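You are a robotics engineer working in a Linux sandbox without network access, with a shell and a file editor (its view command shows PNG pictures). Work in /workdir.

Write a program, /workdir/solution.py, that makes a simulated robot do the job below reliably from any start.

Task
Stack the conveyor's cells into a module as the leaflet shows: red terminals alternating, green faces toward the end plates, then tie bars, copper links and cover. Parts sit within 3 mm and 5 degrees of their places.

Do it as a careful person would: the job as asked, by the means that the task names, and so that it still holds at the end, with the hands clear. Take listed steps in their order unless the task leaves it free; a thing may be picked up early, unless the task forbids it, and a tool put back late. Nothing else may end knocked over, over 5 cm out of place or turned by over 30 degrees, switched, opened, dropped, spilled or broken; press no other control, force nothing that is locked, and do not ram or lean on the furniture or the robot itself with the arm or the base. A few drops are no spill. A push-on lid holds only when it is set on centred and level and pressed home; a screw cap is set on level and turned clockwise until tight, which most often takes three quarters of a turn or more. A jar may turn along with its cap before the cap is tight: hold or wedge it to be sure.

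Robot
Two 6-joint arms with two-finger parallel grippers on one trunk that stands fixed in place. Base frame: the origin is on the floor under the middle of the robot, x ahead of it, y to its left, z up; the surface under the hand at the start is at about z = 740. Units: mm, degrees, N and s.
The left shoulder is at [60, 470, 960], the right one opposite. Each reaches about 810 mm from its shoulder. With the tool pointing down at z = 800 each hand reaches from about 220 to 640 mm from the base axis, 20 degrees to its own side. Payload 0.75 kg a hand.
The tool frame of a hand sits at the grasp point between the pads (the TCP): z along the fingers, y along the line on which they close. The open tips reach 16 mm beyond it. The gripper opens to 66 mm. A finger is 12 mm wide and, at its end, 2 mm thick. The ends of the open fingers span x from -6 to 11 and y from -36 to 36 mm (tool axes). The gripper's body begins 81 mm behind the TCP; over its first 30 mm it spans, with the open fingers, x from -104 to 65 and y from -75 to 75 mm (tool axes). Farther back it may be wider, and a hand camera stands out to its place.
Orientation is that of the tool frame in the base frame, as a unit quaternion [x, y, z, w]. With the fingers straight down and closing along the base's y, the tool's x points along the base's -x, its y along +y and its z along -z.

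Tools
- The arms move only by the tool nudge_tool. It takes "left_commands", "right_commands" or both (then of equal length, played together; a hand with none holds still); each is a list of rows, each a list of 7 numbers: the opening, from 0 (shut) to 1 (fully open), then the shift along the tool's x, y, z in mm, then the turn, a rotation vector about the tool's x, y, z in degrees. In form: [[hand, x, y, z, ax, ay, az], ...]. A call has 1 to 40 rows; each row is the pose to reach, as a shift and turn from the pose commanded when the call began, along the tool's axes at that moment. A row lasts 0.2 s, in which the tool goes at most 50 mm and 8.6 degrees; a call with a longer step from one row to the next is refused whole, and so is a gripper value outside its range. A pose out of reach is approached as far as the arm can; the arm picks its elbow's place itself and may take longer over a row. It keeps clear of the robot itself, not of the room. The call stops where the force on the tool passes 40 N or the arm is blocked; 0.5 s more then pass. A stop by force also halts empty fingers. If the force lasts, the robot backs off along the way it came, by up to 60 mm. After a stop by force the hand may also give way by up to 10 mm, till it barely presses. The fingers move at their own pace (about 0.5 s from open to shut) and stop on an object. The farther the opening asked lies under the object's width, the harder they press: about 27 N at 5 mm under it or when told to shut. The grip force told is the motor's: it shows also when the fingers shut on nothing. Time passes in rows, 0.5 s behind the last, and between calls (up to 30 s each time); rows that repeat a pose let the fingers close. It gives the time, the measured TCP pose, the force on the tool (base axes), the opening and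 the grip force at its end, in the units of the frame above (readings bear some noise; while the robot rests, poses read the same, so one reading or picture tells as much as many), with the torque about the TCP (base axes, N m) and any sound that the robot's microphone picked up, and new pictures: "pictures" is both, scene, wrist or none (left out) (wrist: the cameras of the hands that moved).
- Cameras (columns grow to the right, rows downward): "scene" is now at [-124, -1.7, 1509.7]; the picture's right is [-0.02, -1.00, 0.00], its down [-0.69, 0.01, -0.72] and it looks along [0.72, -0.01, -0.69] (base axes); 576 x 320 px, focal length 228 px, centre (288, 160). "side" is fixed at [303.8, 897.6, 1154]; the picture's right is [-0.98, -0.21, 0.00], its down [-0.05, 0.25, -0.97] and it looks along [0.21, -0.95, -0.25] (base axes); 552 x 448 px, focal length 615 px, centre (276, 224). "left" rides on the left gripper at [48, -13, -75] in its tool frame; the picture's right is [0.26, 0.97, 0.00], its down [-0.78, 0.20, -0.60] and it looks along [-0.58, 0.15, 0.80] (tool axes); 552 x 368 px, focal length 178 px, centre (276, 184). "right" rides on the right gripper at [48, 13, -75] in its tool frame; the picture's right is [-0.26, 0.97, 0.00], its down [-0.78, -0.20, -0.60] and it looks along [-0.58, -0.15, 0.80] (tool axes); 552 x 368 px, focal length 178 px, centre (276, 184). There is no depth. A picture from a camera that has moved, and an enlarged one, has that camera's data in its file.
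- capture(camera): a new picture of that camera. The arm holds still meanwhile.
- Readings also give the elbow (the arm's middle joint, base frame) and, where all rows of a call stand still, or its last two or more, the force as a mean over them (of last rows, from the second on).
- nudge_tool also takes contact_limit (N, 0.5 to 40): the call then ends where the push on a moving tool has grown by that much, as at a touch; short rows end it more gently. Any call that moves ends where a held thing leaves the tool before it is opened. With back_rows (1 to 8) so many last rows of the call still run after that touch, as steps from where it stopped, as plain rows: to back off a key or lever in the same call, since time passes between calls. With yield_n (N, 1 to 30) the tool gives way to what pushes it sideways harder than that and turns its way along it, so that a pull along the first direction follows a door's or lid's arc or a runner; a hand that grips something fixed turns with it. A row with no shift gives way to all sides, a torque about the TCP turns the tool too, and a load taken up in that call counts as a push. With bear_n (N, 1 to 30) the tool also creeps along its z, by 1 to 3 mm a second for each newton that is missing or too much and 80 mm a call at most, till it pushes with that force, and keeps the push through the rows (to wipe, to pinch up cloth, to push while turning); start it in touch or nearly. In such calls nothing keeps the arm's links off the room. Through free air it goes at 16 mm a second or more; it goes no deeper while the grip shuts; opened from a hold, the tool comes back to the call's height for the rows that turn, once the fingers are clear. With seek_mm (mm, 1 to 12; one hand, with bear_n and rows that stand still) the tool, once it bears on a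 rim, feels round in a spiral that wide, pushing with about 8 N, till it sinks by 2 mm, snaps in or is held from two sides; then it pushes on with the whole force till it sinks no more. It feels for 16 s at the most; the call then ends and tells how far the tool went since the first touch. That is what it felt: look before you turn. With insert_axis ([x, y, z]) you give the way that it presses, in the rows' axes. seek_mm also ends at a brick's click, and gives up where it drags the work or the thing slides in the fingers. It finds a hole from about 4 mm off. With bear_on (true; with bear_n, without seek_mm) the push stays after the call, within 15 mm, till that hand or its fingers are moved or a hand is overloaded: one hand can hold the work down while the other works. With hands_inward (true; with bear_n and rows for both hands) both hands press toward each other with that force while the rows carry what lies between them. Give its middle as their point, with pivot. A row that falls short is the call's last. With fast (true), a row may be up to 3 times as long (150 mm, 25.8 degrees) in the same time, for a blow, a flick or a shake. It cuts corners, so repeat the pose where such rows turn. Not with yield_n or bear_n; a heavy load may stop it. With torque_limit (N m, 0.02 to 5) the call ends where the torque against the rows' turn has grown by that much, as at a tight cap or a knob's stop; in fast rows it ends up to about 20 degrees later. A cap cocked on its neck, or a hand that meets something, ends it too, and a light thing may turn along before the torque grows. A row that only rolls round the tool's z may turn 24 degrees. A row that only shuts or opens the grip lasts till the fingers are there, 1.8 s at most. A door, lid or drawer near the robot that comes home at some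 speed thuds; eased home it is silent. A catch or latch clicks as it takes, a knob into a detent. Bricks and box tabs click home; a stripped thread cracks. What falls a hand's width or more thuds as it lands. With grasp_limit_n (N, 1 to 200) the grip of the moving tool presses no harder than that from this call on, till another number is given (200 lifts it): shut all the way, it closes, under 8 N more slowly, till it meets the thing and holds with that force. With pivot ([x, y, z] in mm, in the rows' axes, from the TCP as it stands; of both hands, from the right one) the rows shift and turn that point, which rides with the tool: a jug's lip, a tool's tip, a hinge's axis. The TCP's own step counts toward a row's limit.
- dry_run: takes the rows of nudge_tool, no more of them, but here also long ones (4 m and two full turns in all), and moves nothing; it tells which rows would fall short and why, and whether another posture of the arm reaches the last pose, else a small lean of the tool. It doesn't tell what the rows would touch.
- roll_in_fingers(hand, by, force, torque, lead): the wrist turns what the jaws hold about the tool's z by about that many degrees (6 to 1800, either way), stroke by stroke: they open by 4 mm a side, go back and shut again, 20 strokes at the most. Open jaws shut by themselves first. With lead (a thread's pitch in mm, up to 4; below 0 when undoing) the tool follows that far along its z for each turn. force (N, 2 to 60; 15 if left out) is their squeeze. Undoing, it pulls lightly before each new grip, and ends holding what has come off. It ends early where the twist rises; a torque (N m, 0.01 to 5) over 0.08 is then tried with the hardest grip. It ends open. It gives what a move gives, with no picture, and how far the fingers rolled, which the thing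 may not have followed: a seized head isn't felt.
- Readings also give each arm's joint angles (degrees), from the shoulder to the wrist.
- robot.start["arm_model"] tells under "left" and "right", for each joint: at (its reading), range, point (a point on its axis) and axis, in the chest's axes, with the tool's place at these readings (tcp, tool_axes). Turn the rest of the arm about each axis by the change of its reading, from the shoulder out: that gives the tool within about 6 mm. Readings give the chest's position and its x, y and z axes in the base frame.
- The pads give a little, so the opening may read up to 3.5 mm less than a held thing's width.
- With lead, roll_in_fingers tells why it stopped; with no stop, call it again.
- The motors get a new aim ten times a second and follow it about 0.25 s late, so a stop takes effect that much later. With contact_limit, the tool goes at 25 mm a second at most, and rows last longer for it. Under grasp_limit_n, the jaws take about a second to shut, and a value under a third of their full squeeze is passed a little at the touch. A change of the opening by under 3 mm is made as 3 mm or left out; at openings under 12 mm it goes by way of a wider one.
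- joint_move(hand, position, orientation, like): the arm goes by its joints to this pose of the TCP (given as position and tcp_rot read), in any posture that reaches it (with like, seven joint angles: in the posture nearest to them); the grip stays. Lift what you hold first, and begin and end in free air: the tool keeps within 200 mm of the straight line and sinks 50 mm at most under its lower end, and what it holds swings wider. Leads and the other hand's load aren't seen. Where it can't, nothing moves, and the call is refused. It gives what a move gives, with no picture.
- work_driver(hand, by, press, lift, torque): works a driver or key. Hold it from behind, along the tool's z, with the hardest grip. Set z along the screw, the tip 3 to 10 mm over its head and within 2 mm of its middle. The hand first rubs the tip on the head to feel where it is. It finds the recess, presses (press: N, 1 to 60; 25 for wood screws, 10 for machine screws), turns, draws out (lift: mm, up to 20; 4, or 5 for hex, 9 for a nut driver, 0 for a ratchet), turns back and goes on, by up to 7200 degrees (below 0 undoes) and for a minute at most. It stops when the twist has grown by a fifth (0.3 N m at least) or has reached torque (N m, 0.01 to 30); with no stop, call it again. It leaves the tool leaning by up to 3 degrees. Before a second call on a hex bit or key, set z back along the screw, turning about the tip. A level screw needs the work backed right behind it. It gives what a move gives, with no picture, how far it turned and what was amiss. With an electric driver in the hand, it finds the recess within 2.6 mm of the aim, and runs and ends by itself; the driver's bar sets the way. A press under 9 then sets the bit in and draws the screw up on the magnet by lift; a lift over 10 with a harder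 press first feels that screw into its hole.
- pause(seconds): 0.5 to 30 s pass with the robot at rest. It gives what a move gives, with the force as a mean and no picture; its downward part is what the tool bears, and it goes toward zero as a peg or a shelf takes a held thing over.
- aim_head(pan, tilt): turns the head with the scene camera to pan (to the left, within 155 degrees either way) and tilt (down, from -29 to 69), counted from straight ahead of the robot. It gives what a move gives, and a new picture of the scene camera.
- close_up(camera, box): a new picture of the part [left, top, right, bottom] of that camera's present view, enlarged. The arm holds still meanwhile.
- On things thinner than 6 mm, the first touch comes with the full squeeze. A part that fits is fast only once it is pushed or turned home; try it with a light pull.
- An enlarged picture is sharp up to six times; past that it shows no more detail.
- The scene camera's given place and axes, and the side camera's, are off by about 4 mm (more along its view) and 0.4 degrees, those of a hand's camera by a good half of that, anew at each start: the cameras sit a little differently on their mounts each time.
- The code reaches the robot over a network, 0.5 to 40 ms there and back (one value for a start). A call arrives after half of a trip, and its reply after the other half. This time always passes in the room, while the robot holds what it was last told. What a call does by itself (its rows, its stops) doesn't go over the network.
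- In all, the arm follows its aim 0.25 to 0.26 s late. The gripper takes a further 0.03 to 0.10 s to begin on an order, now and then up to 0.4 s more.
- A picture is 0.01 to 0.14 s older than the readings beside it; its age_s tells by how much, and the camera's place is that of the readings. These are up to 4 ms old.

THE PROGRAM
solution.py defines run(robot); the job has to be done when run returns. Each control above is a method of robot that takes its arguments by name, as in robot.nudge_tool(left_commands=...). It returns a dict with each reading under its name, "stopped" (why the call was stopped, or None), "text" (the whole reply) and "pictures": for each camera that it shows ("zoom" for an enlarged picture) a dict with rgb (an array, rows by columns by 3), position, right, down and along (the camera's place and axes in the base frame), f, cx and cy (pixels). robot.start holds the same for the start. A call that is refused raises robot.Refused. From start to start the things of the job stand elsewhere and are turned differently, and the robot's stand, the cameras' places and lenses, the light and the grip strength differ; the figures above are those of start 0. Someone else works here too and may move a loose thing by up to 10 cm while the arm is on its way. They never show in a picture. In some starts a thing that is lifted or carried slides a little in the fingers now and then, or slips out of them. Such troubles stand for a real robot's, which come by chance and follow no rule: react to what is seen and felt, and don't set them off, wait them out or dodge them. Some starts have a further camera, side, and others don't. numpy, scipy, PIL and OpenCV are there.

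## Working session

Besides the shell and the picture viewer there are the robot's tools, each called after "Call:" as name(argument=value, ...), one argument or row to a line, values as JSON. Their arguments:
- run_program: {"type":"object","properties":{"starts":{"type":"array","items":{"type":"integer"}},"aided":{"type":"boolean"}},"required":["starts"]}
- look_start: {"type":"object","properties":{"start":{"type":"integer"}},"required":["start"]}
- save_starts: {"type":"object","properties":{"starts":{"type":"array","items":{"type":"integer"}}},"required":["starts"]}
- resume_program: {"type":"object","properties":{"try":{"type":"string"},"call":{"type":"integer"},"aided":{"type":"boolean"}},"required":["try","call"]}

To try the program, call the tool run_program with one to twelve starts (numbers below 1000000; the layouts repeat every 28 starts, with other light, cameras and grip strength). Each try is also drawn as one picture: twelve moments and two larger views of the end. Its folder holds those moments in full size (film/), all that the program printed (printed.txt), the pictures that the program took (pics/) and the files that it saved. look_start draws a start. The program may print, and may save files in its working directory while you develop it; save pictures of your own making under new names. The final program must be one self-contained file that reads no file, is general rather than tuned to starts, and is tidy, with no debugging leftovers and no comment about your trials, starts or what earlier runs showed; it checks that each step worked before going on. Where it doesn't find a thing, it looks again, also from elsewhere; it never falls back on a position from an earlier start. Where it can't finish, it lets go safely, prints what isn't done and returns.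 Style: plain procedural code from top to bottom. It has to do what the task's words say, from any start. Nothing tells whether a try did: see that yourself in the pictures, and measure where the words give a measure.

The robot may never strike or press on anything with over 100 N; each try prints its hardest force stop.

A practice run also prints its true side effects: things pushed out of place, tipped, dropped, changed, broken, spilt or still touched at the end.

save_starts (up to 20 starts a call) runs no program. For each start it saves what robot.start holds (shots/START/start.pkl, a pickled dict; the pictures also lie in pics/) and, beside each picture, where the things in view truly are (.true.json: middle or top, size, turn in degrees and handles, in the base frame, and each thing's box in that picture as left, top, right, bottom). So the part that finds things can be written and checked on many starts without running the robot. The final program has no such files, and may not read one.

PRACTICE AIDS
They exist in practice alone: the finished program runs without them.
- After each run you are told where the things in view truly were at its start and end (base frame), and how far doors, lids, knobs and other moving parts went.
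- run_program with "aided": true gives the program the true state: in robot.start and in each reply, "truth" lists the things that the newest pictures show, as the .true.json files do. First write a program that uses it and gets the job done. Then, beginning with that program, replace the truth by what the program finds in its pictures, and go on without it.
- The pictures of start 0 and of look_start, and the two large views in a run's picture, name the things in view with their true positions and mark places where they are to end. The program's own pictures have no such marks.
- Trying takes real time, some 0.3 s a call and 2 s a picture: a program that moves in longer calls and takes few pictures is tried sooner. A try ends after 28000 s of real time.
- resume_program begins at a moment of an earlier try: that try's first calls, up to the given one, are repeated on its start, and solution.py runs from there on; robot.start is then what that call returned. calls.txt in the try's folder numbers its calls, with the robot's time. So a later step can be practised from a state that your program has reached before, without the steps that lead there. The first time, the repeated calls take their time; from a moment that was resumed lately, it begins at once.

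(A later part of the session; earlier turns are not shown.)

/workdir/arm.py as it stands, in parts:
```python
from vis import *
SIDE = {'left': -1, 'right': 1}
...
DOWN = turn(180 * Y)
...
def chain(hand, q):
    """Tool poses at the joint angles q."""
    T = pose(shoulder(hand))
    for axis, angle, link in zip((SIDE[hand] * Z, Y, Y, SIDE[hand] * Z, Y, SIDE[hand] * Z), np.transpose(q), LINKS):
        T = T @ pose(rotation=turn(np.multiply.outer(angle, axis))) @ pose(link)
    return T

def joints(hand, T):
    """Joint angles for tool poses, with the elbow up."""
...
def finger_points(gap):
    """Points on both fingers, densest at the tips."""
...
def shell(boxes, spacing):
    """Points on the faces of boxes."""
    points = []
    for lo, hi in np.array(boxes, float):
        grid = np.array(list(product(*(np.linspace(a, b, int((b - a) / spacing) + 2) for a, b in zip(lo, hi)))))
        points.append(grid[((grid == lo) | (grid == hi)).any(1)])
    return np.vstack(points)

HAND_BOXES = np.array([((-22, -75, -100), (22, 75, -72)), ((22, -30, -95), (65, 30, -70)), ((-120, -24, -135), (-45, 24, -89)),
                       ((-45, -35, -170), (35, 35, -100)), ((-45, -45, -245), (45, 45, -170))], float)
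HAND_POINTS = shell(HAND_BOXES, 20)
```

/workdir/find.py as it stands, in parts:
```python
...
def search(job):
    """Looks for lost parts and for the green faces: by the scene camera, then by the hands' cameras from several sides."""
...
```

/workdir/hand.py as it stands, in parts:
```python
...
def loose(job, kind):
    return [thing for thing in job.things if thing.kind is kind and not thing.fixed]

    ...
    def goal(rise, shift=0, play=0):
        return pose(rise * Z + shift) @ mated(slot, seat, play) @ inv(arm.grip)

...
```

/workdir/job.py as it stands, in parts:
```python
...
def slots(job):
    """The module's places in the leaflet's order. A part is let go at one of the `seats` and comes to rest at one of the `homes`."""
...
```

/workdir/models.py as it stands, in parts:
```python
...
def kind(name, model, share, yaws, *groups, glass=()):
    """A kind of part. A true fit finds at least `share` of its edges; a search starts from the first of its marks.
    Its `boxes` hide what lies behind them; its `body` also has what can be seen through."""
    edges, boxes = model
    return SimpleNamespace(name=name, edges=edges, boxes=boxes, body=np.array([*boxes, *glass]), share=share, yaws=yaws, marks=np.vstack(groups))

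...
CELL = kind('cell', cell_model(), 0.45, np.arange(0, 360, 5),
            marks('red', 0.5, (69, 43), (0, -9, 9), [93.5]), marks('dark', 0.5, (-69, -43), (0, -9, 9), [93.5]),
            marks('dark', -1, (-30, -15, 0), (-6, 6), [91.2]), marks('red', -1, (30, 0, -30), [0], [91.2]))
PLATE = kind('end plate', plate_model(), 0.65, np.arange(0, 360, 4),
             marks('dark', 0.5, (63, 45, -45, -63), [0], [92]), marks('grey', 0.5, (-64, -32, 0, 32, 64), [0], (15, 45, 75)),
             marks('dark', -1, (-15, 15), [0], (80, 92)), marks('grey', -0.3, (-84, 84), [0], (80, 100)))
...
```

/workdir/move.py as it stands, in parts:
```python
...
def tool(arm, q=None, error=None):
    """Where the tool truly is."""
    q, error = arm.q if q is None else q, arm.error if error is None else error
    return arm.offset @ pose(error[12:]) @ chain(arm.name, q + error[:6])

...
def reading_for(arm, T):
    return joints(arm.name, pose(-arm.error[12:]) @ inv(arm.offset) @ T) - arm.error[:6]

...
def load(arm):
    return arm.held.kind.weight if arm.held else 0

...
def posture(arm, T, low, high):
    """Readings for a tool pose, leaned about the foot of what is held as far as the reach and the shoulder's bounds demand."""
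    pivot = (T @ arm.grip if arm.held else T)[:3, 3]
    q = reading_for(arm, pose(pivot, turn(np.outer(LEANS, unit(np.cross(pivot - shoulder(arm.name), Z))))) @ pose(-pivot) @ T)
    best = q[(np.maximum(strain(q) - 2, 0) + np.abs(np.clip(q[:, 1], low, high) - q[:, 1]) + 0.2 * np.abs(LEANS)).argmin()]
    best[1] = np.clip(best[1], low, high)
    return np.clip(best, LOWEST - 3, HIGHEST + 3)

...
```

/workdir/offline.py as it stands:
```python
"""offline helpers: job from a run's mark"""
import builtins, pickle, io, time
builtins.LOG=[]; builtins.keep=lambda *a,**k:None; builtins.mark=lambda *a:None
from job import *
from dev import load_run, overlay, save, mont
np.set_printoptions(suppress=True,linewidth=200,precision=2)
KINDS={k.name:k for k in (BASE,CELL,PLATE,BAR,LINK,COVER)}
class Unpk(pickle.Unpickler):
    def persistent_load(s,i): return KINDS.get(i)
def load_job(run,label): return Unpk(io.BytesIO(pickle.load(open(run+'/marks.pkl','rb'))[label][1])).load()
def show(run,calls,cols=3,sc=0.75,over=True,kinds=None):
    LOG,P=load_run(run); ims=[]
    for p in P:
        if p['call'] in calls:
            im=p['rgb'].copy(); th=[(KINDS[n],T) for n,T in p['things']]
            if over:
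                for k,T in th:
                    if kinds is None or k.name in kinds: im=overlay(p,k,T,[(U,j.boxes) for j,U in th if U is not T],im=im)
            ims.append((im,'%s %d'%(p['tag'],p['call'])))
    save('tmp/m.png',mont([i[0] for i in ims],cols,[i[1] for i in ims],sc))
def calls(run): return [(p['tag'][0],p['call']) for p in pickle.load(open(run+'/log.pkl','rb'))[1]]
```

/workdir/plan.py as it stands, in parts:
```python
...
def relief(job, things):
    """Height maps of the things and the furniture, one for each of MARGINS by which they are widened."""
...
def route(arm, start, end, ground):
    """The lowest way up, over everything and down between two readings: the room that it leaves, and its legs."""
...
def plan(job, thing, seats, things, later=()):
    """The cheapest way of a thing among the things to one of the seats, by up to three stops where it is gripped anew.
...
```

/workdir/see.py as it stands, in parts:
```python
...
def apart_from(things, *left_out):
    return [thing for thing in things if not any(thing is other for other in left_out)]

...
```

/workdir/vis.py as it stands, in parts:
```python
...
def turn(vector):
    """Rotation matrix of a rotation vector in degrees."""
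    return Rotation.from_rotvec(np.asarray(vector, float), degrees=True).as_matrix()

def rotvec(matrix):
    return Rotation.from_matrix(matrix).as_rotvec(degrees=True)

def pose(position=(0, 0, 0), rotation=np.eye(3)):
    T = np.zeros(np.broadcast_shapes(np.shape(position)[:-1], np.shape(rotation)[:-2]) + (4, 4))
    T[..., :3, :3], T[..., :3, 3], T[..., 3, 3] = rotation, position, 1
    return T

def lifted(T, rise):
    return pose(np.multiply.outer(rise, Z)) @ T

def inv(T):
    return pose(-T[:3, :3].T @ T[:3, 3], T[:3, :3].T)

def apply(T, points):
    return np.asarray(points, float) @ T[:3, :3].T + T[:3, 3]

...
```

```bash
cd /workdir && python3 -c "
from offline import *
show('runs/027_start11',[524,534,546,590],cols=2,sc=1.15,over=False)
"; awk '/^== s0/{f=1} /^== s1/{f=0} f' runs/027_start4/out.txt | grep -E 'before|sink|entered|held|down' | cut -c1-130 | tail -32;  awk '/^== s0/{f=1} /^== s1/{f=0} f' runs/027_start12/out.txt | grep -E 'before|sink|entered|held|down' | cut -c1-130 | tail -22
```

```text
  held 0.97 [-2.28  0.22  3.92  0.01 -1.81 -0.45] [2.2  0.52 1.11 0.3  1.37 0.28] 19 7.7
  before [ 0.88  0.29  1.83  0.12  0.1  -0.21] [40.67 28.38 75.84 -5.63 71.33 39.74]
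  sink 8.8 8.0
  held 0.97 [-2.14  0.22  4.02  0.   -1.72 -0.52] [2.22 0.53 1.08 0.3  1.38 0.29] 20 7.7
  entered [-0.73 -0.98 -6.3  -0.29  0.76 -0.02] -5.318160790812634
  sink 6.1 -0.0
  held 0.94 [-1.46  0.06  3.88  0.01 -1.29 -0.38] [2.23 0.53 1.13 0.3  1.39 0.3 ] 16 7.7
  down [ 0.88 -0.36  3.87 -0.35 -0.37  0.22]
  held 0.96 [-0.93  0.23  3.69  0.   -1.2  -0.52] [2.25 0.52 1.1  0.3  1.4  0.29] 16 7.7
  before [ 0.72  0.18  2.09  0.12 -0.01  0.02] [40.71 28.27 76.07 -5.79 71.04 39.73]
  sink 9.1 4.8
  held 0.97 [-0.91  0.28  3.87 -0.01 -1.17 -0.51] [2.25 0.52 1.08 0.3  1.4  0.3 ] 17 7.7
  entered [ 0.52 -1.04 -2.89 -0.12  0.28 -0.06] -2.5313911781902547
  held 0.97 [-1.09  0.36  3.81 -0.01 -1.29 -0.57] [2.24 0.52 1.09 0.3  1.39 0.29] 17 7.7
  before [ 1.66 -0.43  1.54  0.56  0.1   0.06] [40.37 28.2  76.29 -5.42 70.73 39.31]
  sink 8.5 4.7
  held 0.97 [-1.02  0.34  3.86 -0.01 -1.23 -0.6 ] [2.26 0.52 1.09 0.3  1.4  0.3 ] 17 7.7
  entered [ 0.52 -1.7  -3.34  0.14  0.46  0.23] -2.745075871094876
  held 0.97 [-1.15  0.32  3.83 -0.   -1.3  -0.59] [2.23 0.52 1.09 0.3  1.39 0.29] 17 7.7
  before [1.26 0.49 1.86 0.05 0.03 0.03] [40.78 28.56 75.6  -5.89 71.3  39.81]
  sink 8.9 6.5
  held 0.95 [-1.26  0.33  3.88 -0.01 -1.35 -0.58] [2.26 0.53 1.08 0.3  1.4  0.31] 17 7.7
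  entered [ 0.13 -1.52 -4.77 -0.41  0.55 -0.02] -4.0621357947863075
  sink 6.7 0.0
  held 0.96 [-2.53  0.37  3.96 -0.15 -1.96 -0.72] [2.18 0.53 1.13 0.3  1.37 0.3 ] 20 7.7
  down [ 3.28 -0.44  3.02 -0.41 -1.86  0.59]
  sink 5.1 0.1
  held 0.95 [-0.74 -0.06  1.23 -0.   -0.33 -0.12] [2.28 0.53 1.14 0.3  1.43 0.29] 2 7.7
  down [ 1.96  0.39  1.79  0.42 -1.1   0.44]
  sink 4.3 -0.0
  held 0.96 [-1.2  -0.23  1.17  0.   -0.54 -0.  ] [2.25 0.52 1.13 0.3  1.41 0.28] 2 7.7
  down [ 1.07  0.92  1.7   0.9  -0.65  0.29]
  held 0.9 [ 0.74  0.43  2.24  0.01  1.18 -0.31] [0.72 0.81 1.28 0.33 0.37 0.16] 5 21.8
  sink 7.9 4.3
  held 0.97 [ 0.37 -0.21  0.2  -0.02  0.21 -0.12] [0.49 0.42 0.26 0.3  0.3  0.09] 0 7.7
  held 0.96 [ 0.45 -0.17  0.26 -0.04  0.23 -0.16] [0.45 0.49 0.28 0.3  0.32 0.09] 0 7.7
  held 0.96 [ 0.46 -0.13  0.29 -0.05  0.24 -0.16] [0.44 0.49 0.28 0.3  0.31 0.09] 0 7.7
  before [1.25 0.23 2.18 0.02 0.02 0.22] [ 7.93 25.84 79.96  0.51 80.98 10.12]
  sink 9.2 5.3
  held 0.97 [-4.31 -0.17 -0.5   0.   -2.33 -0.16] [0.4  0.49 0.26 0.3  0.3  0.09] 17 7.7
  entered [ 2.59  0.19 -2.71 -0.1  -0.65 -0.05] -1.8666626861338713
  held 0.96 [-4.32 -0.19 -0.46  0.   -2.35 -0.16] [0.41 0.49 0.26 0.3  0.3  0.09] 17 7.7
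  before [0.41 0.01 1.58 0.06 0.   0.03] [ 7.86 26.49 79.18  0.69 82.35 10.02]
  sink 8.6 6.1
  held 0.97 [-8.74 -0.19 -1.35 -0.01 -4.78 -0.11] [0.38 0.5  0.24 0.3  0.29 0.09] 73 7.7
  entered [ 4.3   0.2  -4.38  0.03 -2.84  0.13] -0.7083483942573352
  held 0.97 [-0.01  0.04 -0.02 -0.01 -0.02 -0.02] [0.42 0.5  0.26 0.3  0.32 0.09] 0 7.7
  before [-0.06  0.22  1.94  0.25  0.05  0.04] [ 7.55 29.32 74.8   1.21 87.54  9.8 ]
  sink 8.9 8.4
  held 0.97 [-0.2   0.05 -0.05 -0.01 -0.12 -0.01] [0.41 0.5  0.26 0.3  0.31 0.09] 0 7.7
  entered [-1.71 -0.02 -6.64  0.16  0.76  0.05] -5.655509150771216
  sink 2.9 1.1
  held 0.96 [-0.3   0.1  -0.15 -0.03 -0.18 -0.04] [0.42 0.5  0.26 0.3  0.32 0.09] 0 7.7
  down [-0.36  0.21 -0.98 -0.01  0.39 -0.09]
```

View /workdir/tmp/m.png

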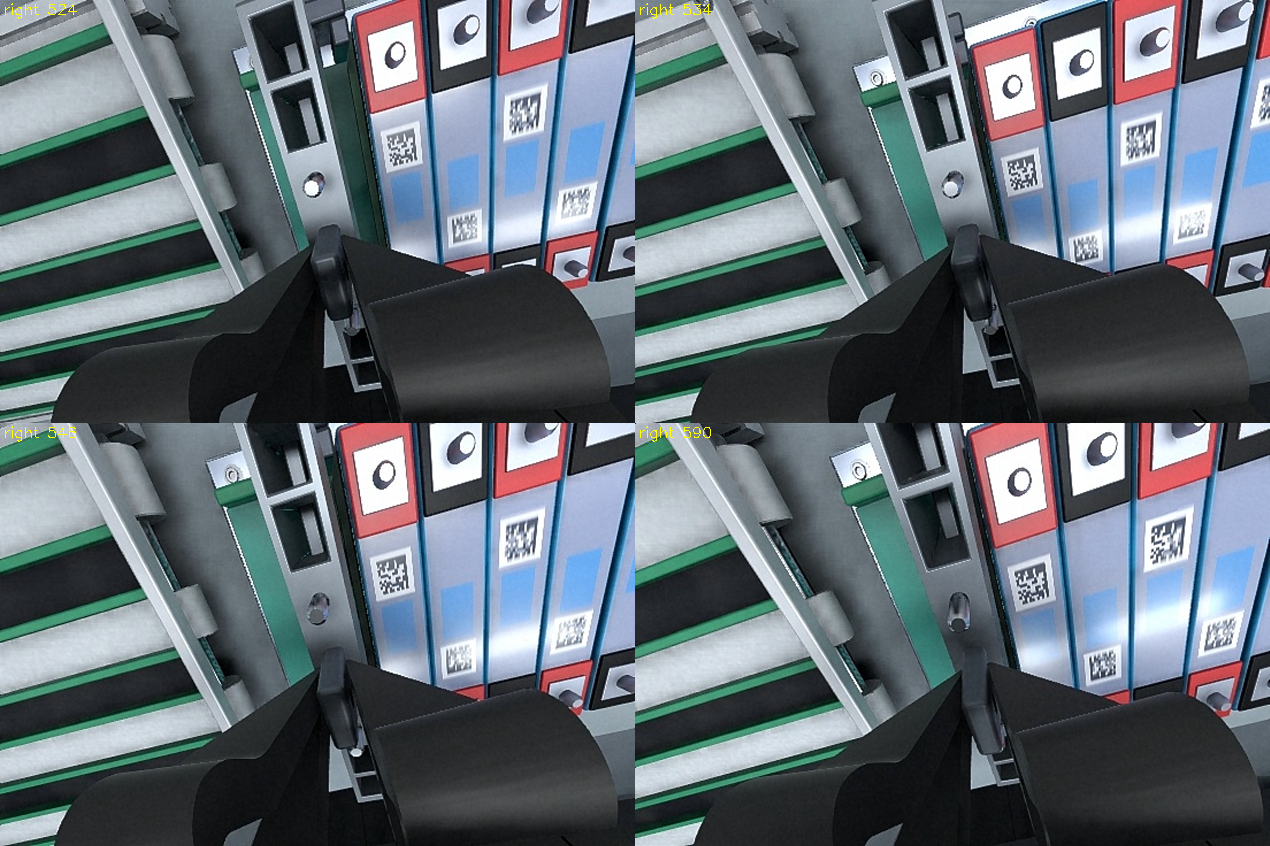

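```bash
cd /workdir && for r in runs/026_start* runs/027_start*; do awk -v r=$r '/^PLAN/{k=$0; sub(/ \[.*/,"",k); n=split(k,w," "); k=w[n] " " w[4]; c=0; s=0} /sink/{s=1} /^  held [0-9]/{c++; line=$0; gsub(/[][]/," ",line); split(line,f," "); if(!s && c<=2 && f[15]>9 && k !~ /x/) print substr(r,6), k, "#"c, f[2], "|", f[3],f[4],f[5],"|",f[6],f[7],f[8],"| sd",f[9],f[11],f[13],"chi",f[15]}' $r/out.txt; done
cat > exp_e.py <<'E'
import pickle
def run(robot):
    out=[]
    st=robot.start
    print({h:[j.get('range') for j in st['arm_model'][h]['joints']] if 'joints' in st['arm_model'][h] else st['arm_model'][h] for h in ('left',)})
    rng=np.random.default_rng(0)
    def cur(r,h): return pose(r[h+'_position'],Rotation.from_quat(r[h+'_tcp_rot']).as_matrix())
    r=robot.joint_move(hand='right',position=[200,-740,1080],orientation=[0,1,0,0])
    T0=cur(r,'left')
    for k in range(260):
        while True:
            lean=rng.choice([0,0,15,30,45,60]); az=rng.uniform(-100,100); yaw=rng.uniform(-180,180)
            R=turn(az*Z)@turn(-lean*Y)@turn(yaw*Z)@DOWN
            y=rng.uniform(-150,420); z=rng.uniform(760,980)
            xs=np.linspace(420,120,31)
            Ts=np.array([pose((x,y,z),R) for x in xs])
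            q=joints('left',Ts)
            if (np.abs(q[:,[0,3,5]])<165).all() and (q[:,1]<66).all() and (q[:,2]>30).all() and (q[:,2]<148).all() and (q[:,4]>14).all() and (q[:,4]<120).all(): break
        q0=joints('left',T0)
        lead=chain('left',q0+np.outer(np.linspace(0,1,9)[1:],q[0]-q0))
        rows=[np.r_[1,(inv(T0)@T)[:3,3],rotvec((inv(T0)@T)[:3,:3])].tolist() for T in list(lead)+list(Ts)]
        try: text=robot.dry_run(left_commands=rows)['text']
        except robot.Refused as e: text='REF '+str(e)
        out.append((Ts,q,text))
    pickle.dump(out,open('body.pkl','wb'))
E
cat build.py; python3 - <<'E'
import re
src=open('/workdir/vis.py').read()+open('/workdir/arm.py').read().replace('from vis import *','')+open('/workdir/exp_e.py').read()
open('/workdir/solution.py','w').write(src)
E
```

```text
026_start15 cell L8 #2 0.84 | -0.05 -0.87 4.36 | 0.68 0.25 -0.28 | sd 0.25 0.17 0.16 chi 28
026_start6 plate L8 #2 0.69 | 1.53 0.06 0.48 | -0.34 2.56 0.42 | sd 1.84 0.94 1.15 chi 13
026_start6 plate L45a30 #1 0.95 | -3.77 -0.36 3.8 | 0.07 -0.27 0.16 | sd 0.34 0.23 0.21 chi 34
027_start12 cell L45a10 #1 0.85 | 1.59 0.2 3.73 | 0.45 1. -0.82 | sd 0.61 0.13 0.38 chi 17
027_start12 cell L45a10 #2 0.85 | 1.43 0.6 3.93 | 0.05 0.93 -0.76 | sd 0.53 0.14 0.34 chi 18
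027_start12 cell L15 #2 0.87 | 0.23 -0.19 6.55 | 0.03 1.33 -0.12 | sd 0.26 0.17 0.18 chi 68
027_start4 plate L8 #2 0.96 | -1.5 0.28 3.74 | 0. -1.39 -0.48 | sd 2.2 1.11 1.37 chi 17
027_start4 cell L45 #2 0.89 | -2.04 0.06 3.57 | 0.25 0.35 -0.43 | sd 0.21 0.16 0.17 chi 25
027_start4 cell L15 #2 0.9 | 0.1 -0.21 2.58 | 0.16 0.66 -0.33 | sd 0.34 0.22 0.22 chi 11
027_start4 cell L8 #2 0.81 | 0.49 -0.15 2.71 | 0.1 0.48 -0.54 | sd 0.42 0.21 0.25 chi 11
"""build.py [-final] [-resume runs/NNN_startS label] files...  -> solution.py"""
import sys,re,pickle,base64,zlib
args=sys.argv[1:]; final='-final' in args; args=[a for a in args if a!='-final']; state=''
if '-resume' in args:
    i=args.index('-resume'); run,label=args[i+1:i+3]; del args[i:i+3]
    marks=pickle.load(open(run+'/marks.pkl','rb')); calls,blob=marks[label]
    state='RESUME=(%d,%r)\n'%(calls,base64.b64encode(zlib.compress(blob))); print('resume at call',calls)
out=[]
for f in args:
    lines=[l for l in open(f) if not re.match(r'from (vis|arm|models|body|see|move|plan|task|hand|find|job) import',l)]
    out.append(''.join(l for l in lines if not(final and '#dbg' in l)))
if not final: out.append((state or 'RESUME=None\n')+open('harness.py').read())
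open('solution.py','w').write('\n'.join(out))
```

Call:
run_program(
  starts=[0],
)

```text
start 0: the program ran to its end; ended at 6 s after 261 calls; force stops 0; side effects: none; picture: runs/028_start0/film.png
truly, at the start (base frame, mm): green-faced short cell middle [333.0, 117.0, 842.0], turned -180.0 degrees; short cell middle [405.0, 117.0, 842.0], turned -180.0 degrees; short cell middle [477.0, 117.0, 842.0], turned -180.0 degrees; short cell middle [549.0, 117.0, 842.0], turned -180.0 degrees; short cell middle [333.0, 283.0, 842.0], turned -180.0 degrees; short cell middle [405.0, 283.0, 842.0], turned -180.0 degrees; short cell middle [549.0, 283.0, 842.0], turned -180.0 degrees; green-faced short cell middle [477.0, 283.0, 842.0], turned -180.0 degrees; eared end plate middle [663.0, -214.0, 802.0], turned -12.0 degrees; tie bar middle [412.0, -541.0, 745.0], turned -89.0 degrees; eared end plate middle [608.0, -101.0, 802.0], turned 0.0 degrees; tie bar middle [464.0, -539.0, 745.0], turned -84.0 degrees; copper link middle [282.0, -592.0, 745.0], turned 112.0 degrees; copper link middle [360.0, -454.0, 745.0], turned -114.0 degrees; copper link middle [286.0, -519.0, 745.0], turned 72.0 degrees; copper link middle [308.0, -714.0, 745.0], turned -10.0 degrees
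truly, at the end (base frame, mm): green-faced short cell middle [333.0, 117.0, 842.0], turned -180.0 degrees; short cell middle [405.0, 117.0, 842.0], turned -180.0 degrees; short cell middle [477.0, 117.0, 842.0], turned -180.0 degrees; short cell middle [549.0, 117.0, 842.0], turned -180.0 degrees; short cell middle [333.0, 283.0, 842.0], turned -180.0 degrees; short cell middle [405.0, 283.0, 842.0], turned -180.0 degrees; short cell middle [549.0, 283.0, 842.0], turned -180.0 degrees; green-faced short cell middle [477.0, 283.0, 842.0], turned -180.0 degrees; eared end plate middle [663.0, -214.0, 802.0], turned -12.0 degrees; tie bar middle [412.0, -541.0, 745.0], turned -89.0 degrees; eared end plate middle [608.0, -101.0, 802.0], turned 0.0 degrees; tie bar middle [464.0, -539.0, 745.0], turned -84.0 degrees; copper link middle [282.0, -592.0, 745.0], turned 112.0 degrees; copper link middle [360.0, -454.0, 745.0], turned -114.0 degrees; copper link middle [286.0, -519.0, 745.0], turned 72.0 degrees; copper link middle [308.0, -714.0, 745.0], turned -10.0 degrees
{'left': {'at': [58.09, 47.21, 0.0, 32.57, 0.11, 101.34, 57.73], 'range': [[-175.0, 175.0], [-104.0, 70.0], [0.0, 0.0], [2.0, 178.0], [-175.0, 175.0], [-105.0, 126.0], [-175.0, 175.0]], 'point': [[60.0, 470.0, -48.0], [60.0, 470.0, 0.0], [60.0, 470.0, 0.0], [197.7, 248.8, 160.1], [301.8, 81.7, 195.5], [353.8, -1.9, 213.3], [352.5, -0.2, 108.6]], 'axis': [[0.0, 0.0, -1.0], [0.8489, 0.5285, 0.0], [0.0, 0.0, 0.0], [0.8489, 0.5285, 0.0], [-0.5202, 0.8355, -0.1773], [0.8491, 0.5283, -0.0019], [0.012, -0.0158, 0.9998]], 'slides': [False, False, False, False, False, False, False], 'tcp': [351.5, 1.3, 13.6], 'tool_axes': [[-0.9999, 0.0057, 0.0113], [0.0059, 0.9999, 0.0157], [-0.0112, 0.0157, -0.9998]]}}
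```

```bash
cd /workdir && cat > a15.py <<'E'
from offline import *
import re
out=pickle.load(open('runs/028_start0/body.pkl','rb'))
print(out[0][2][:600]); 
import collections
print(collections.Counter(m for o in out for m in re.findall(r'row \d+: ([a-z\' ]+)',o[2])).most_common(8))
rows=[]
for Ts,q,text in out:
    m=re.search(r'row (\d+): the arm would meet',text)
    first=re.search(r'row (\d+): ',text)
    if m and int(m[1])>9 and first.start()==m.start():
        k=int(m[1])-9; T=Ts[k]; w=apply(T,(0,0,-200)); a=np.radians(q[k]); 
        r=60*np.cos(a[1])+300*np.sin(a[1]); el=np.array([60+r*np.cos(a[0]),470-r*np.sin(a[0]),960+300*np.cos(a[1])-60*np.sin(a[1])])
        rows.append(np.r_[T[:3,3],w,el,q[k,0],apply(T,(-100,0,-110))])
rows=np.array(rows); print(len(rows))
for r in rows[np.argsort(rows[:,4])][::4]: print(r.round())
E
python3 a15.py
```

```text
left hand would fall short: row 8 (row 8: joint 2 at its end (1 is at the shoulder); short by 25.0 mm and 290.0 degrees; another posture of the arm reaches the last pose)
[("the arm would meet the robot's body", 91), ('joint ', 33), ('the arm is stretched', 6), ("the arm can't take that pose from this posture", 1)]
91
[ 260.  -76.  772.  175.  -23.  945.  119.  215. 1118.   77.  302.  -54.  913.]
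[ 240.   58.  777.  219.   11.  970.  139.  241. 1146.   71.  195.  -59.  858.]
[ 230.   27.  768.  230.   27.  968.  145.  248. 1153.   69.  149.  -31.  878.]
[ 270.   51.  769.  171.   40.  942.  118.  243. 1157.   76.  295.    3.  908.]
[ 160.   47.  844.  160.   47. 1044.  102.  293. 1206.   77.  253.   10.  954.]
[ 290.   25.  811.  120.   56.  911.   94.  234. 1151.   82.  227.  -20.  938.]
[ 250.  151.  790.  194.   68.  964.  128.  267. 1179.   72.  203.   19.  839.]
[ 200.   84.  810.  149.   79. 1003.  100.  293. 1207.   77.   77.   64.  890.]
[ 190.  141.  836.  175.   92. 1029.  107.  314. 1219.   73.   96.   66.  923.]
[ 330.   45.  801.  200.  102.  942.  135.  272. 1181.   69.  183.   48.  820.]
[ 210.  119.  818.  210.  119. 1018.  123.  323. 1221.   67.  167.   29.  928.]
[ 200.  124.  803.  200.  124. 1003.  122.  318. 1218.   68.  105.   94.  913.]
[ 210.  237.  823.  226.  138.  996.  135.  320. 1216.   63.  252.  266.  962.]
[ 240.  327.  763.  260.  155.  863.  194.  259. 1137.   58.  289.  282.  896.]
[ 250.  135.  815.  154.  163.  988.  102.  332. 1230.   73.  247.   73.  950.]
[ 240.  173.  781.  188.  176.  974.  122.  328. 1224.   66.  133.  117.  867.]
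[ 210.  180.  789.  210.  180.  989.  127.  340. 1229.   63.  115.  148.  899.]
[ 340.  224.  763.  169.  197.  863.  147.  252. 1157.   68.  298.  180.  898.]
[ 230.  256.  799.  222.  205.  993.  130.  356. 1235.   59.  262.  318.  931.]
[ 250.  371.  850.  167.  219.  950.  120.  329. 1225.   67.  255.  222.  848.]
[ 270.  234.  830.  129.  236.  971.   93.  358. 1243.   74.  155.  150.  871.]
[ 190.  222.  834.  143.  243. 1027.   78.  420. 1261.   70.  254.  198.  966.]
[ 200.  281.  856.  155.  255. 1049.   71.  446. 1265.   66.  238.  188.  966.]
```

```bash
cd /workdir && cat > a16.py <<'E'
from offline import *
import re
from scipy.optimize import minimize, differential_evolution
out=pickle.load(open('runs/028_start0/body.pkl','rb'))
hit=[];free=[]
for Ts,q,text in out:
    m=re.search(r'row (\d+): the arm would meet',text); first=re.search(r'row (\d+): ',text)
    if first is None: free+=list(Ts[[-1,-5,-10]])
    elif m and int(m[1])>9 and first.start()==m.start():
        k=int(m[1])-9; hit.append(Ts[k]); free+=list(Ts[max(k-6,0):k:1][::-1][::5])
hit=np.array(hit); free=np.array(free); print(len(hit),len(free))
def pts(Ts):
    q=np.radians(joints('left',Ts)); r=60*np.cos(q[:,1])+300*np.sin(q[:,1])
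    el=np.c_[60+r*np.cos(q[:,0]),470-r*np.sin(q[:,0]),960+300*np.cos(q[:,1])-60*np.sin(q[:,1])]
    w=Ts[:,:3,3]-200*Ts[:,:3,2]
    fore=w[:,None]+np.linspace(0,1,7)[None,:,None]*(el-w)[:,None]
    hand=np.einsum('nij,kj->nki',Ts[:,:3,:3],np.vstack([shell(HAND_BOXES[:4],40),finger_points(66)[::12]]))+Ts[:,None,:3,3]
    return fore,hand
H,F=pts(hit),pts(free)
def dist(p,x0,y0,z0,rad):
    d=np.stack([p[...,0]-x0+rad,np.abs(p[...,1])-y0+rad],-1); dh=np.linalg.norm(np.maximum(d,0),axis=-1)+np.minimum(d.max(-1),0)-rad
    e=np.stack([dh,p[...,2]-z0],-1); return np.linalg.norm(np.maximum(e,0),axis=-1)+np.minimum(e.max(-1),0)
def clear(P,par): return np.minimum(dist(P[0],*par[:4]).min(1)-par[4],dist(P[1],*par[:4]).min(1))
def cost(par): return (np.abs(clear(H,par)+5)).sum()+np.maximum(-clear(F,par),0).sum()
r=differential_evolution(cost,[(40,250),(50,480),(700,1300),(0,150),(10,90)],seed=0,maxiter=40,popsize=10); print(r.x,r.fun)
print(np.sort(clear(H,r.x)).round()); print(np.sort(clear(F,r.x))[:30].round())
E
python3 a16.py
```

```text
91 569
[176.6  389.47 830.22 105.56  22.38] 695.9121649982484
[-31. -26. -26. -21. -19. -15. -14. -13. -12. -12. -12. -10. -10. -10. -10. -10.  -9.  -8.  -8.  -8.  -7.  -7.  -7.  -7.  -6.  -6.  -6.  -5.  -5.  -5.  -5.  -4.  -4.  -4.  -4.  -4.  -4.  -4.  -4.
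  -3.  -3.  -3.  -3.  -3.  -3.  -3.  -2.  -2.  -2.  -2.  -2.  -1.  -1.  -1.  -1.  -1.  -0.  -0.  -0.  -0.   0.   0.   1.   1.   1.   1.   1.   1.   1.   1.   2.   2.   2.   3.   3.   3.   3.   3.
   3.   3.   4.   4.   4.   4.   4.   5.   5.   5.   7.   9.  24.]
[-21. -18. -16. -16. -13. -11.  -8.  -8.  -6.  -5.  -4.  -4.  -4.  -3.  -3.  -3.  -3.  -2.  -2.  -2.  -2.  -2.  -2.  -2.  -1.  -1.  -1.  -1.  -1.  -0.]
```

View /workdir/runs/027_start4/film.png

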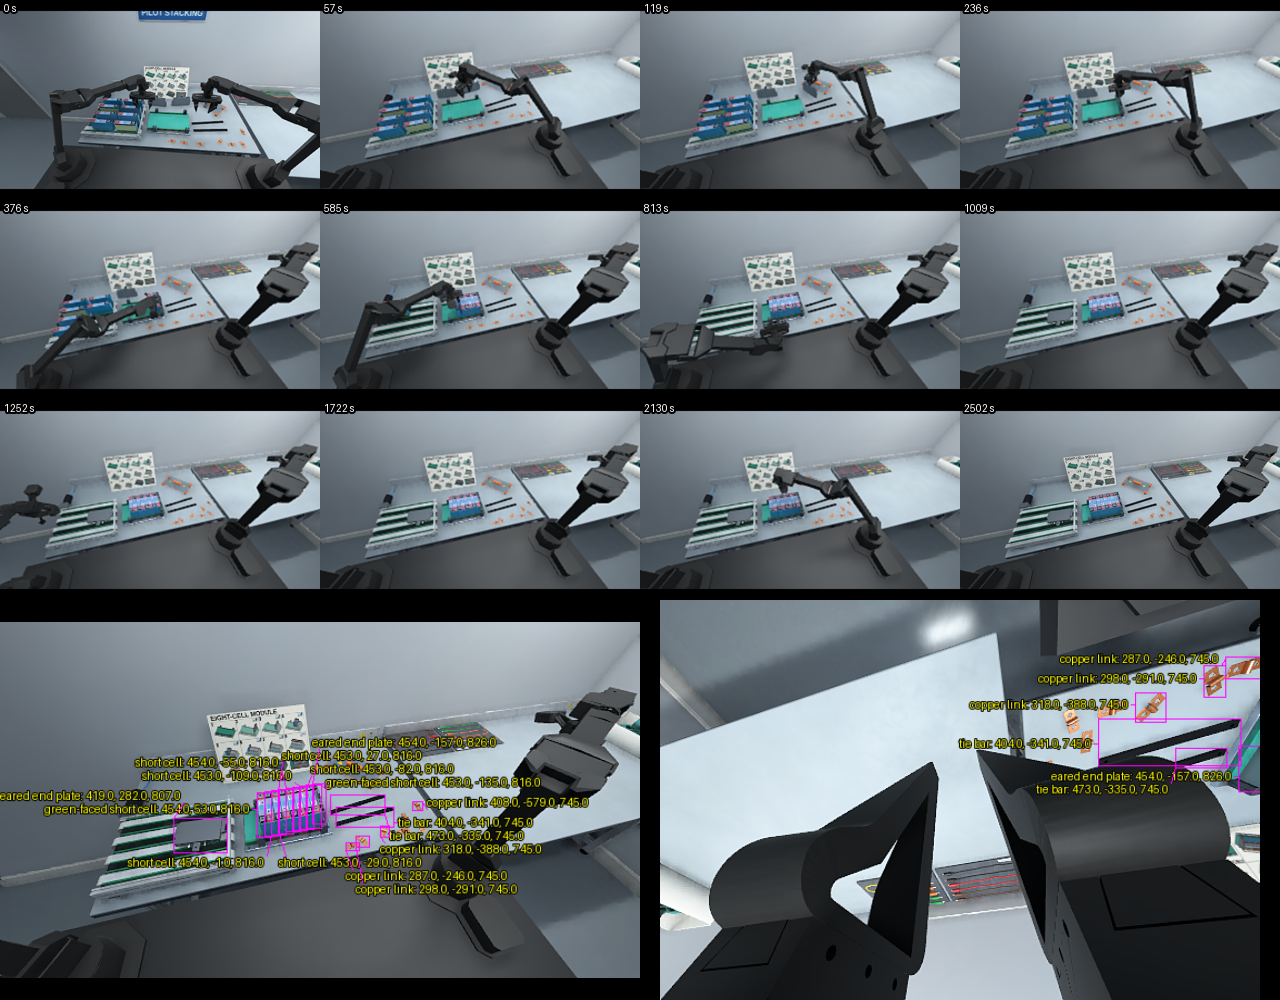

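```bash
cd /workdir && awk '/^== s4/{f=1} f' runs/027_start5/out.txt | head -22 | cut -c1-170; cat > a17.py <<'E'
from offline import *
job=load_job('runs/027_start5','s4'); job.robot=SimpleNamespace(Refused=KeyboardInterrupt)
LOG,P=pickle.load(open('runs/027_start5/log.pkl','rb'))
p=[p for p in P if p['call']>256 and p.get('held')][0]
arm=job.arms[0]; print(p['call'],p['q'])
thing=min(loose(job,CELL),key=lambda t:np.linalg.norm(t.pose[:2,3]-(549,65)))
leg=plan(job,thing,job.slots[4].seats,job.things); print(leg.cost, leg.goal[:3,3], reading_for(arm,thing.pose@leg.grasp.reach))
ground=relief(job,apart_from(job.things,thing))
arm.held,arm.grip,arm.gap,arm.grasp=thing,p['held'][1],26.4,leg.grasp
for q in (reading_for(arm,thing.pose@leg.grasp.reach),p['q']):
    T=lifted(leg.goal,20)@inv(arm.grip); end=posture(arm,T,q[1],90)
    room,legs=route(arm,q,end,ground); print(room,end.round(),legs and [(l[0].round().tolist(),l[-1].round().tolist(),tool(arm,l[-1])[2,3].round()) for l in legs])
E
python3 a17.py
```

```text
== s4 call 256 t 428 wall 658 cpu 24 {'joint_move': 7, 'aim_head': 2, 'close_up': 60, 'nudge_tool': 562}
PLAN l c12 L30 q52H>57H(-153,83,0) cell [546.32  61.46 790.  ]
  travel right 79.0 [[17.0, 85.0, 77.0], [17.0, 85.0, 77.0], [-12.0, 99.0, 93.0], [-12.0, 99.0, 93.0]] 
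  travel left 26.0 [[-11.0, 98.0, 91.0], [-11.0, 98.0, 91.0], [48.0, 44.0, 72.0], [48.0, 44.0, 72.0]] 
  sight 0.9 [ 0.58 -0.08  0.05  0.18  0.22 -0.32]
  hunt 0 [-0.18 -1.03  2.35  0.03 -0.16 -0.35]
  hunt 7 [-0.51 -0.28 -0.05 -0.56  0.55 -0.47]
  gap 26.3 33.1 [ 0.1   0.37  0.18 -0.71  0.56  0.13]
  held 0.9 [ 0.18 -0.3   0.29 -0.11  0.16  0.28] [0.52 0.23 0.12 0.19 0.32 0.09] 0 26.3
  travel left -22.0 [[52.0, 41.0, 72.0], [52.0, 32.0, 79.0], [52.0, 32.0, 68.0], [56.0, 44.0, 53.0]] 
carry: there is no free way for the hand
FAILED
  travel left -25.0 [[52.0, 41.0, 72.0], [52.0, 32.0, 79.0], [52.0, 32.0, 79.0], [52.0, 41.0, 72.0]] 
set_down: there is no free way for the hand
LOST cell [549.6   62.18 812.7 ]
  hunt 0 [-1.02 -2.34  0.97 -0.06 -0.07 -0.19]
  sink 6.0 2.7
  set [ 1.34  2.53  0.33  0.16  0.08 -0.07]
  travel left 39.0 [[51.0, 39.0, 75.0], [51.0, 39.0, 75.0], [-10.0, 98.0, 92.0], [-10.0, 98.0, 92.0]] 
FOUND cell [550.58  64.68 790.  ] 0.84 [-0.36 -0.03 -0.33 -0.16 -0.08 -0.01]
PLAN l c9 L8 q7>36H(-121,307,50) cell [331.59 227.22 790.  ]
  travel left 30.0 [[-11.0, 97.0, 92.0], [-11.0, 97.0, 92.0], [2.0, 114.0, 59.0], [2.0, 114.0, 59.0]] 
270 [ 32.16  52.35  40.53  23.87  71.65 117.66]
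11.517709758449673 [ 299.19 -163.04  740.  ] [ 31.96  51.71  46.6   26.06  66.4  114.37]
34.849943965241096 [ 66.  56.  45.  13.  53. 150.] [([32.0, 52.0, 47.0, 26.0, 66.0, 114.0], [32.0, 52.0, 35.0, 24.0, 77.0, 120.0], np.float64(945.0)), ([32.0, 52.0, 35.0, 24.0, 77.0, 120.0], [32.0, 52.0, 35.0, 24.0, 77.0, 120.0], np.float64(945.0)), ([32.0, 52.0, 35.0, 24.0, 77.0, 120.0], [66.0, 53.0, 34.0, 11.0, 65.0, 153.0], np.float64(937.0)), ([66.0, 53.0, 34.0, 11.0, 65.0, 153.0], [66.0, 56.0, 45.0, 13.0, 53.0, 150.0], np.float64(853.0))]
-21.24694670510405 [ 66.  56.  45.  13.  53. 150.] [([32.0, 52.0, 41.0, 24.0, 72.0, 118.0], [32.0, 52.0, 32.0, 23.0, 79.0, 121.0], np.float64(953.0)), ([32.0, 52.0, 32.0, 23.0, 79.0, 121.0], [32.0, 52.0, 32.0, 23.0, 79.0, 121.0], np.float64(953.0)), ([32.0, 52.0, 32.0, 23.0, 79.0, 121.0], [66.0, 52.0, 32.0, 11.0, 67.0, 154.0], np.float64(953.0)), ([66.0, 52.0, 32.0, 11.0, 67.0, 154.0], [66.0, 56.0, 45.0, 13.0, 53.0, 150.0], np.float64(853.0))]
```

```bash
cd /workdir && cat >> a17.py <<'E'
points = np.vstack([HAND_POINTS, finger_points(arm.gap)[::2], apply(arm.grip, shell(arm.held.kind.body, 20))])
for k,q in enumerate(legs[2][::4]):
    w=apply(tool(arm,q),points); h=ground[2][(w[:,0]+.5).astype(int),(w[:,1]+1100.5).astype(int)]; i=(w[:,2]-h).argmin()
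    print(k,w[i].round(),h[i],points[i].round())
print([(t.kind.name,t.pose[:3,3].round().tolist()) for t in job.things if t.kind in (CELL,PLATE)], job.furniture[0][1][1:4], job.base.pose[:3,3])
E
python3 a17.py | tail -12 | cut -c1-900
```

```text
2 [464. -50. 859.] 810.09 [-24.  13.  93.]
3 [421.   1. 859.] 810.09 [-105.   13.   48.]
4 [374. -36. 859.] 810.09 [-105.   13.   48.]
5 [ 338. -105.  859.] 803.4 [-73.   0.  66.]
[('cell', [546.0, 61.0, 790.0]), ('cell', [403.0, 227.0, 790.0]), ('cell', [332.0, 227.0, 790.0]), ('cell', [547.0, 228.0, 790.0]), ('cell', [453.0, -340.0, 764.0]), ('cell', [453.0, -314.0, 764.0]), ('cell', [475.0, 227.0, 790.0]), ('cell', [452.0, -287.0, 764.0]), ('end plate', [453.0, -363.0, 764.0]), ('end plate', [597.0, -126.0, 740.0])] [[[ 242.32 -220.      0.  ]
  [ 272.32  320.      0.  ]]

 [[ 252.32 -220.      0.  ]
  [ 282.32  320.     15.  ]]

 [[ 262.32 -220.      0.  ]
  [ 292.32  320.     30.  ]]] [ 452.4  -245.98  740.  ]
```

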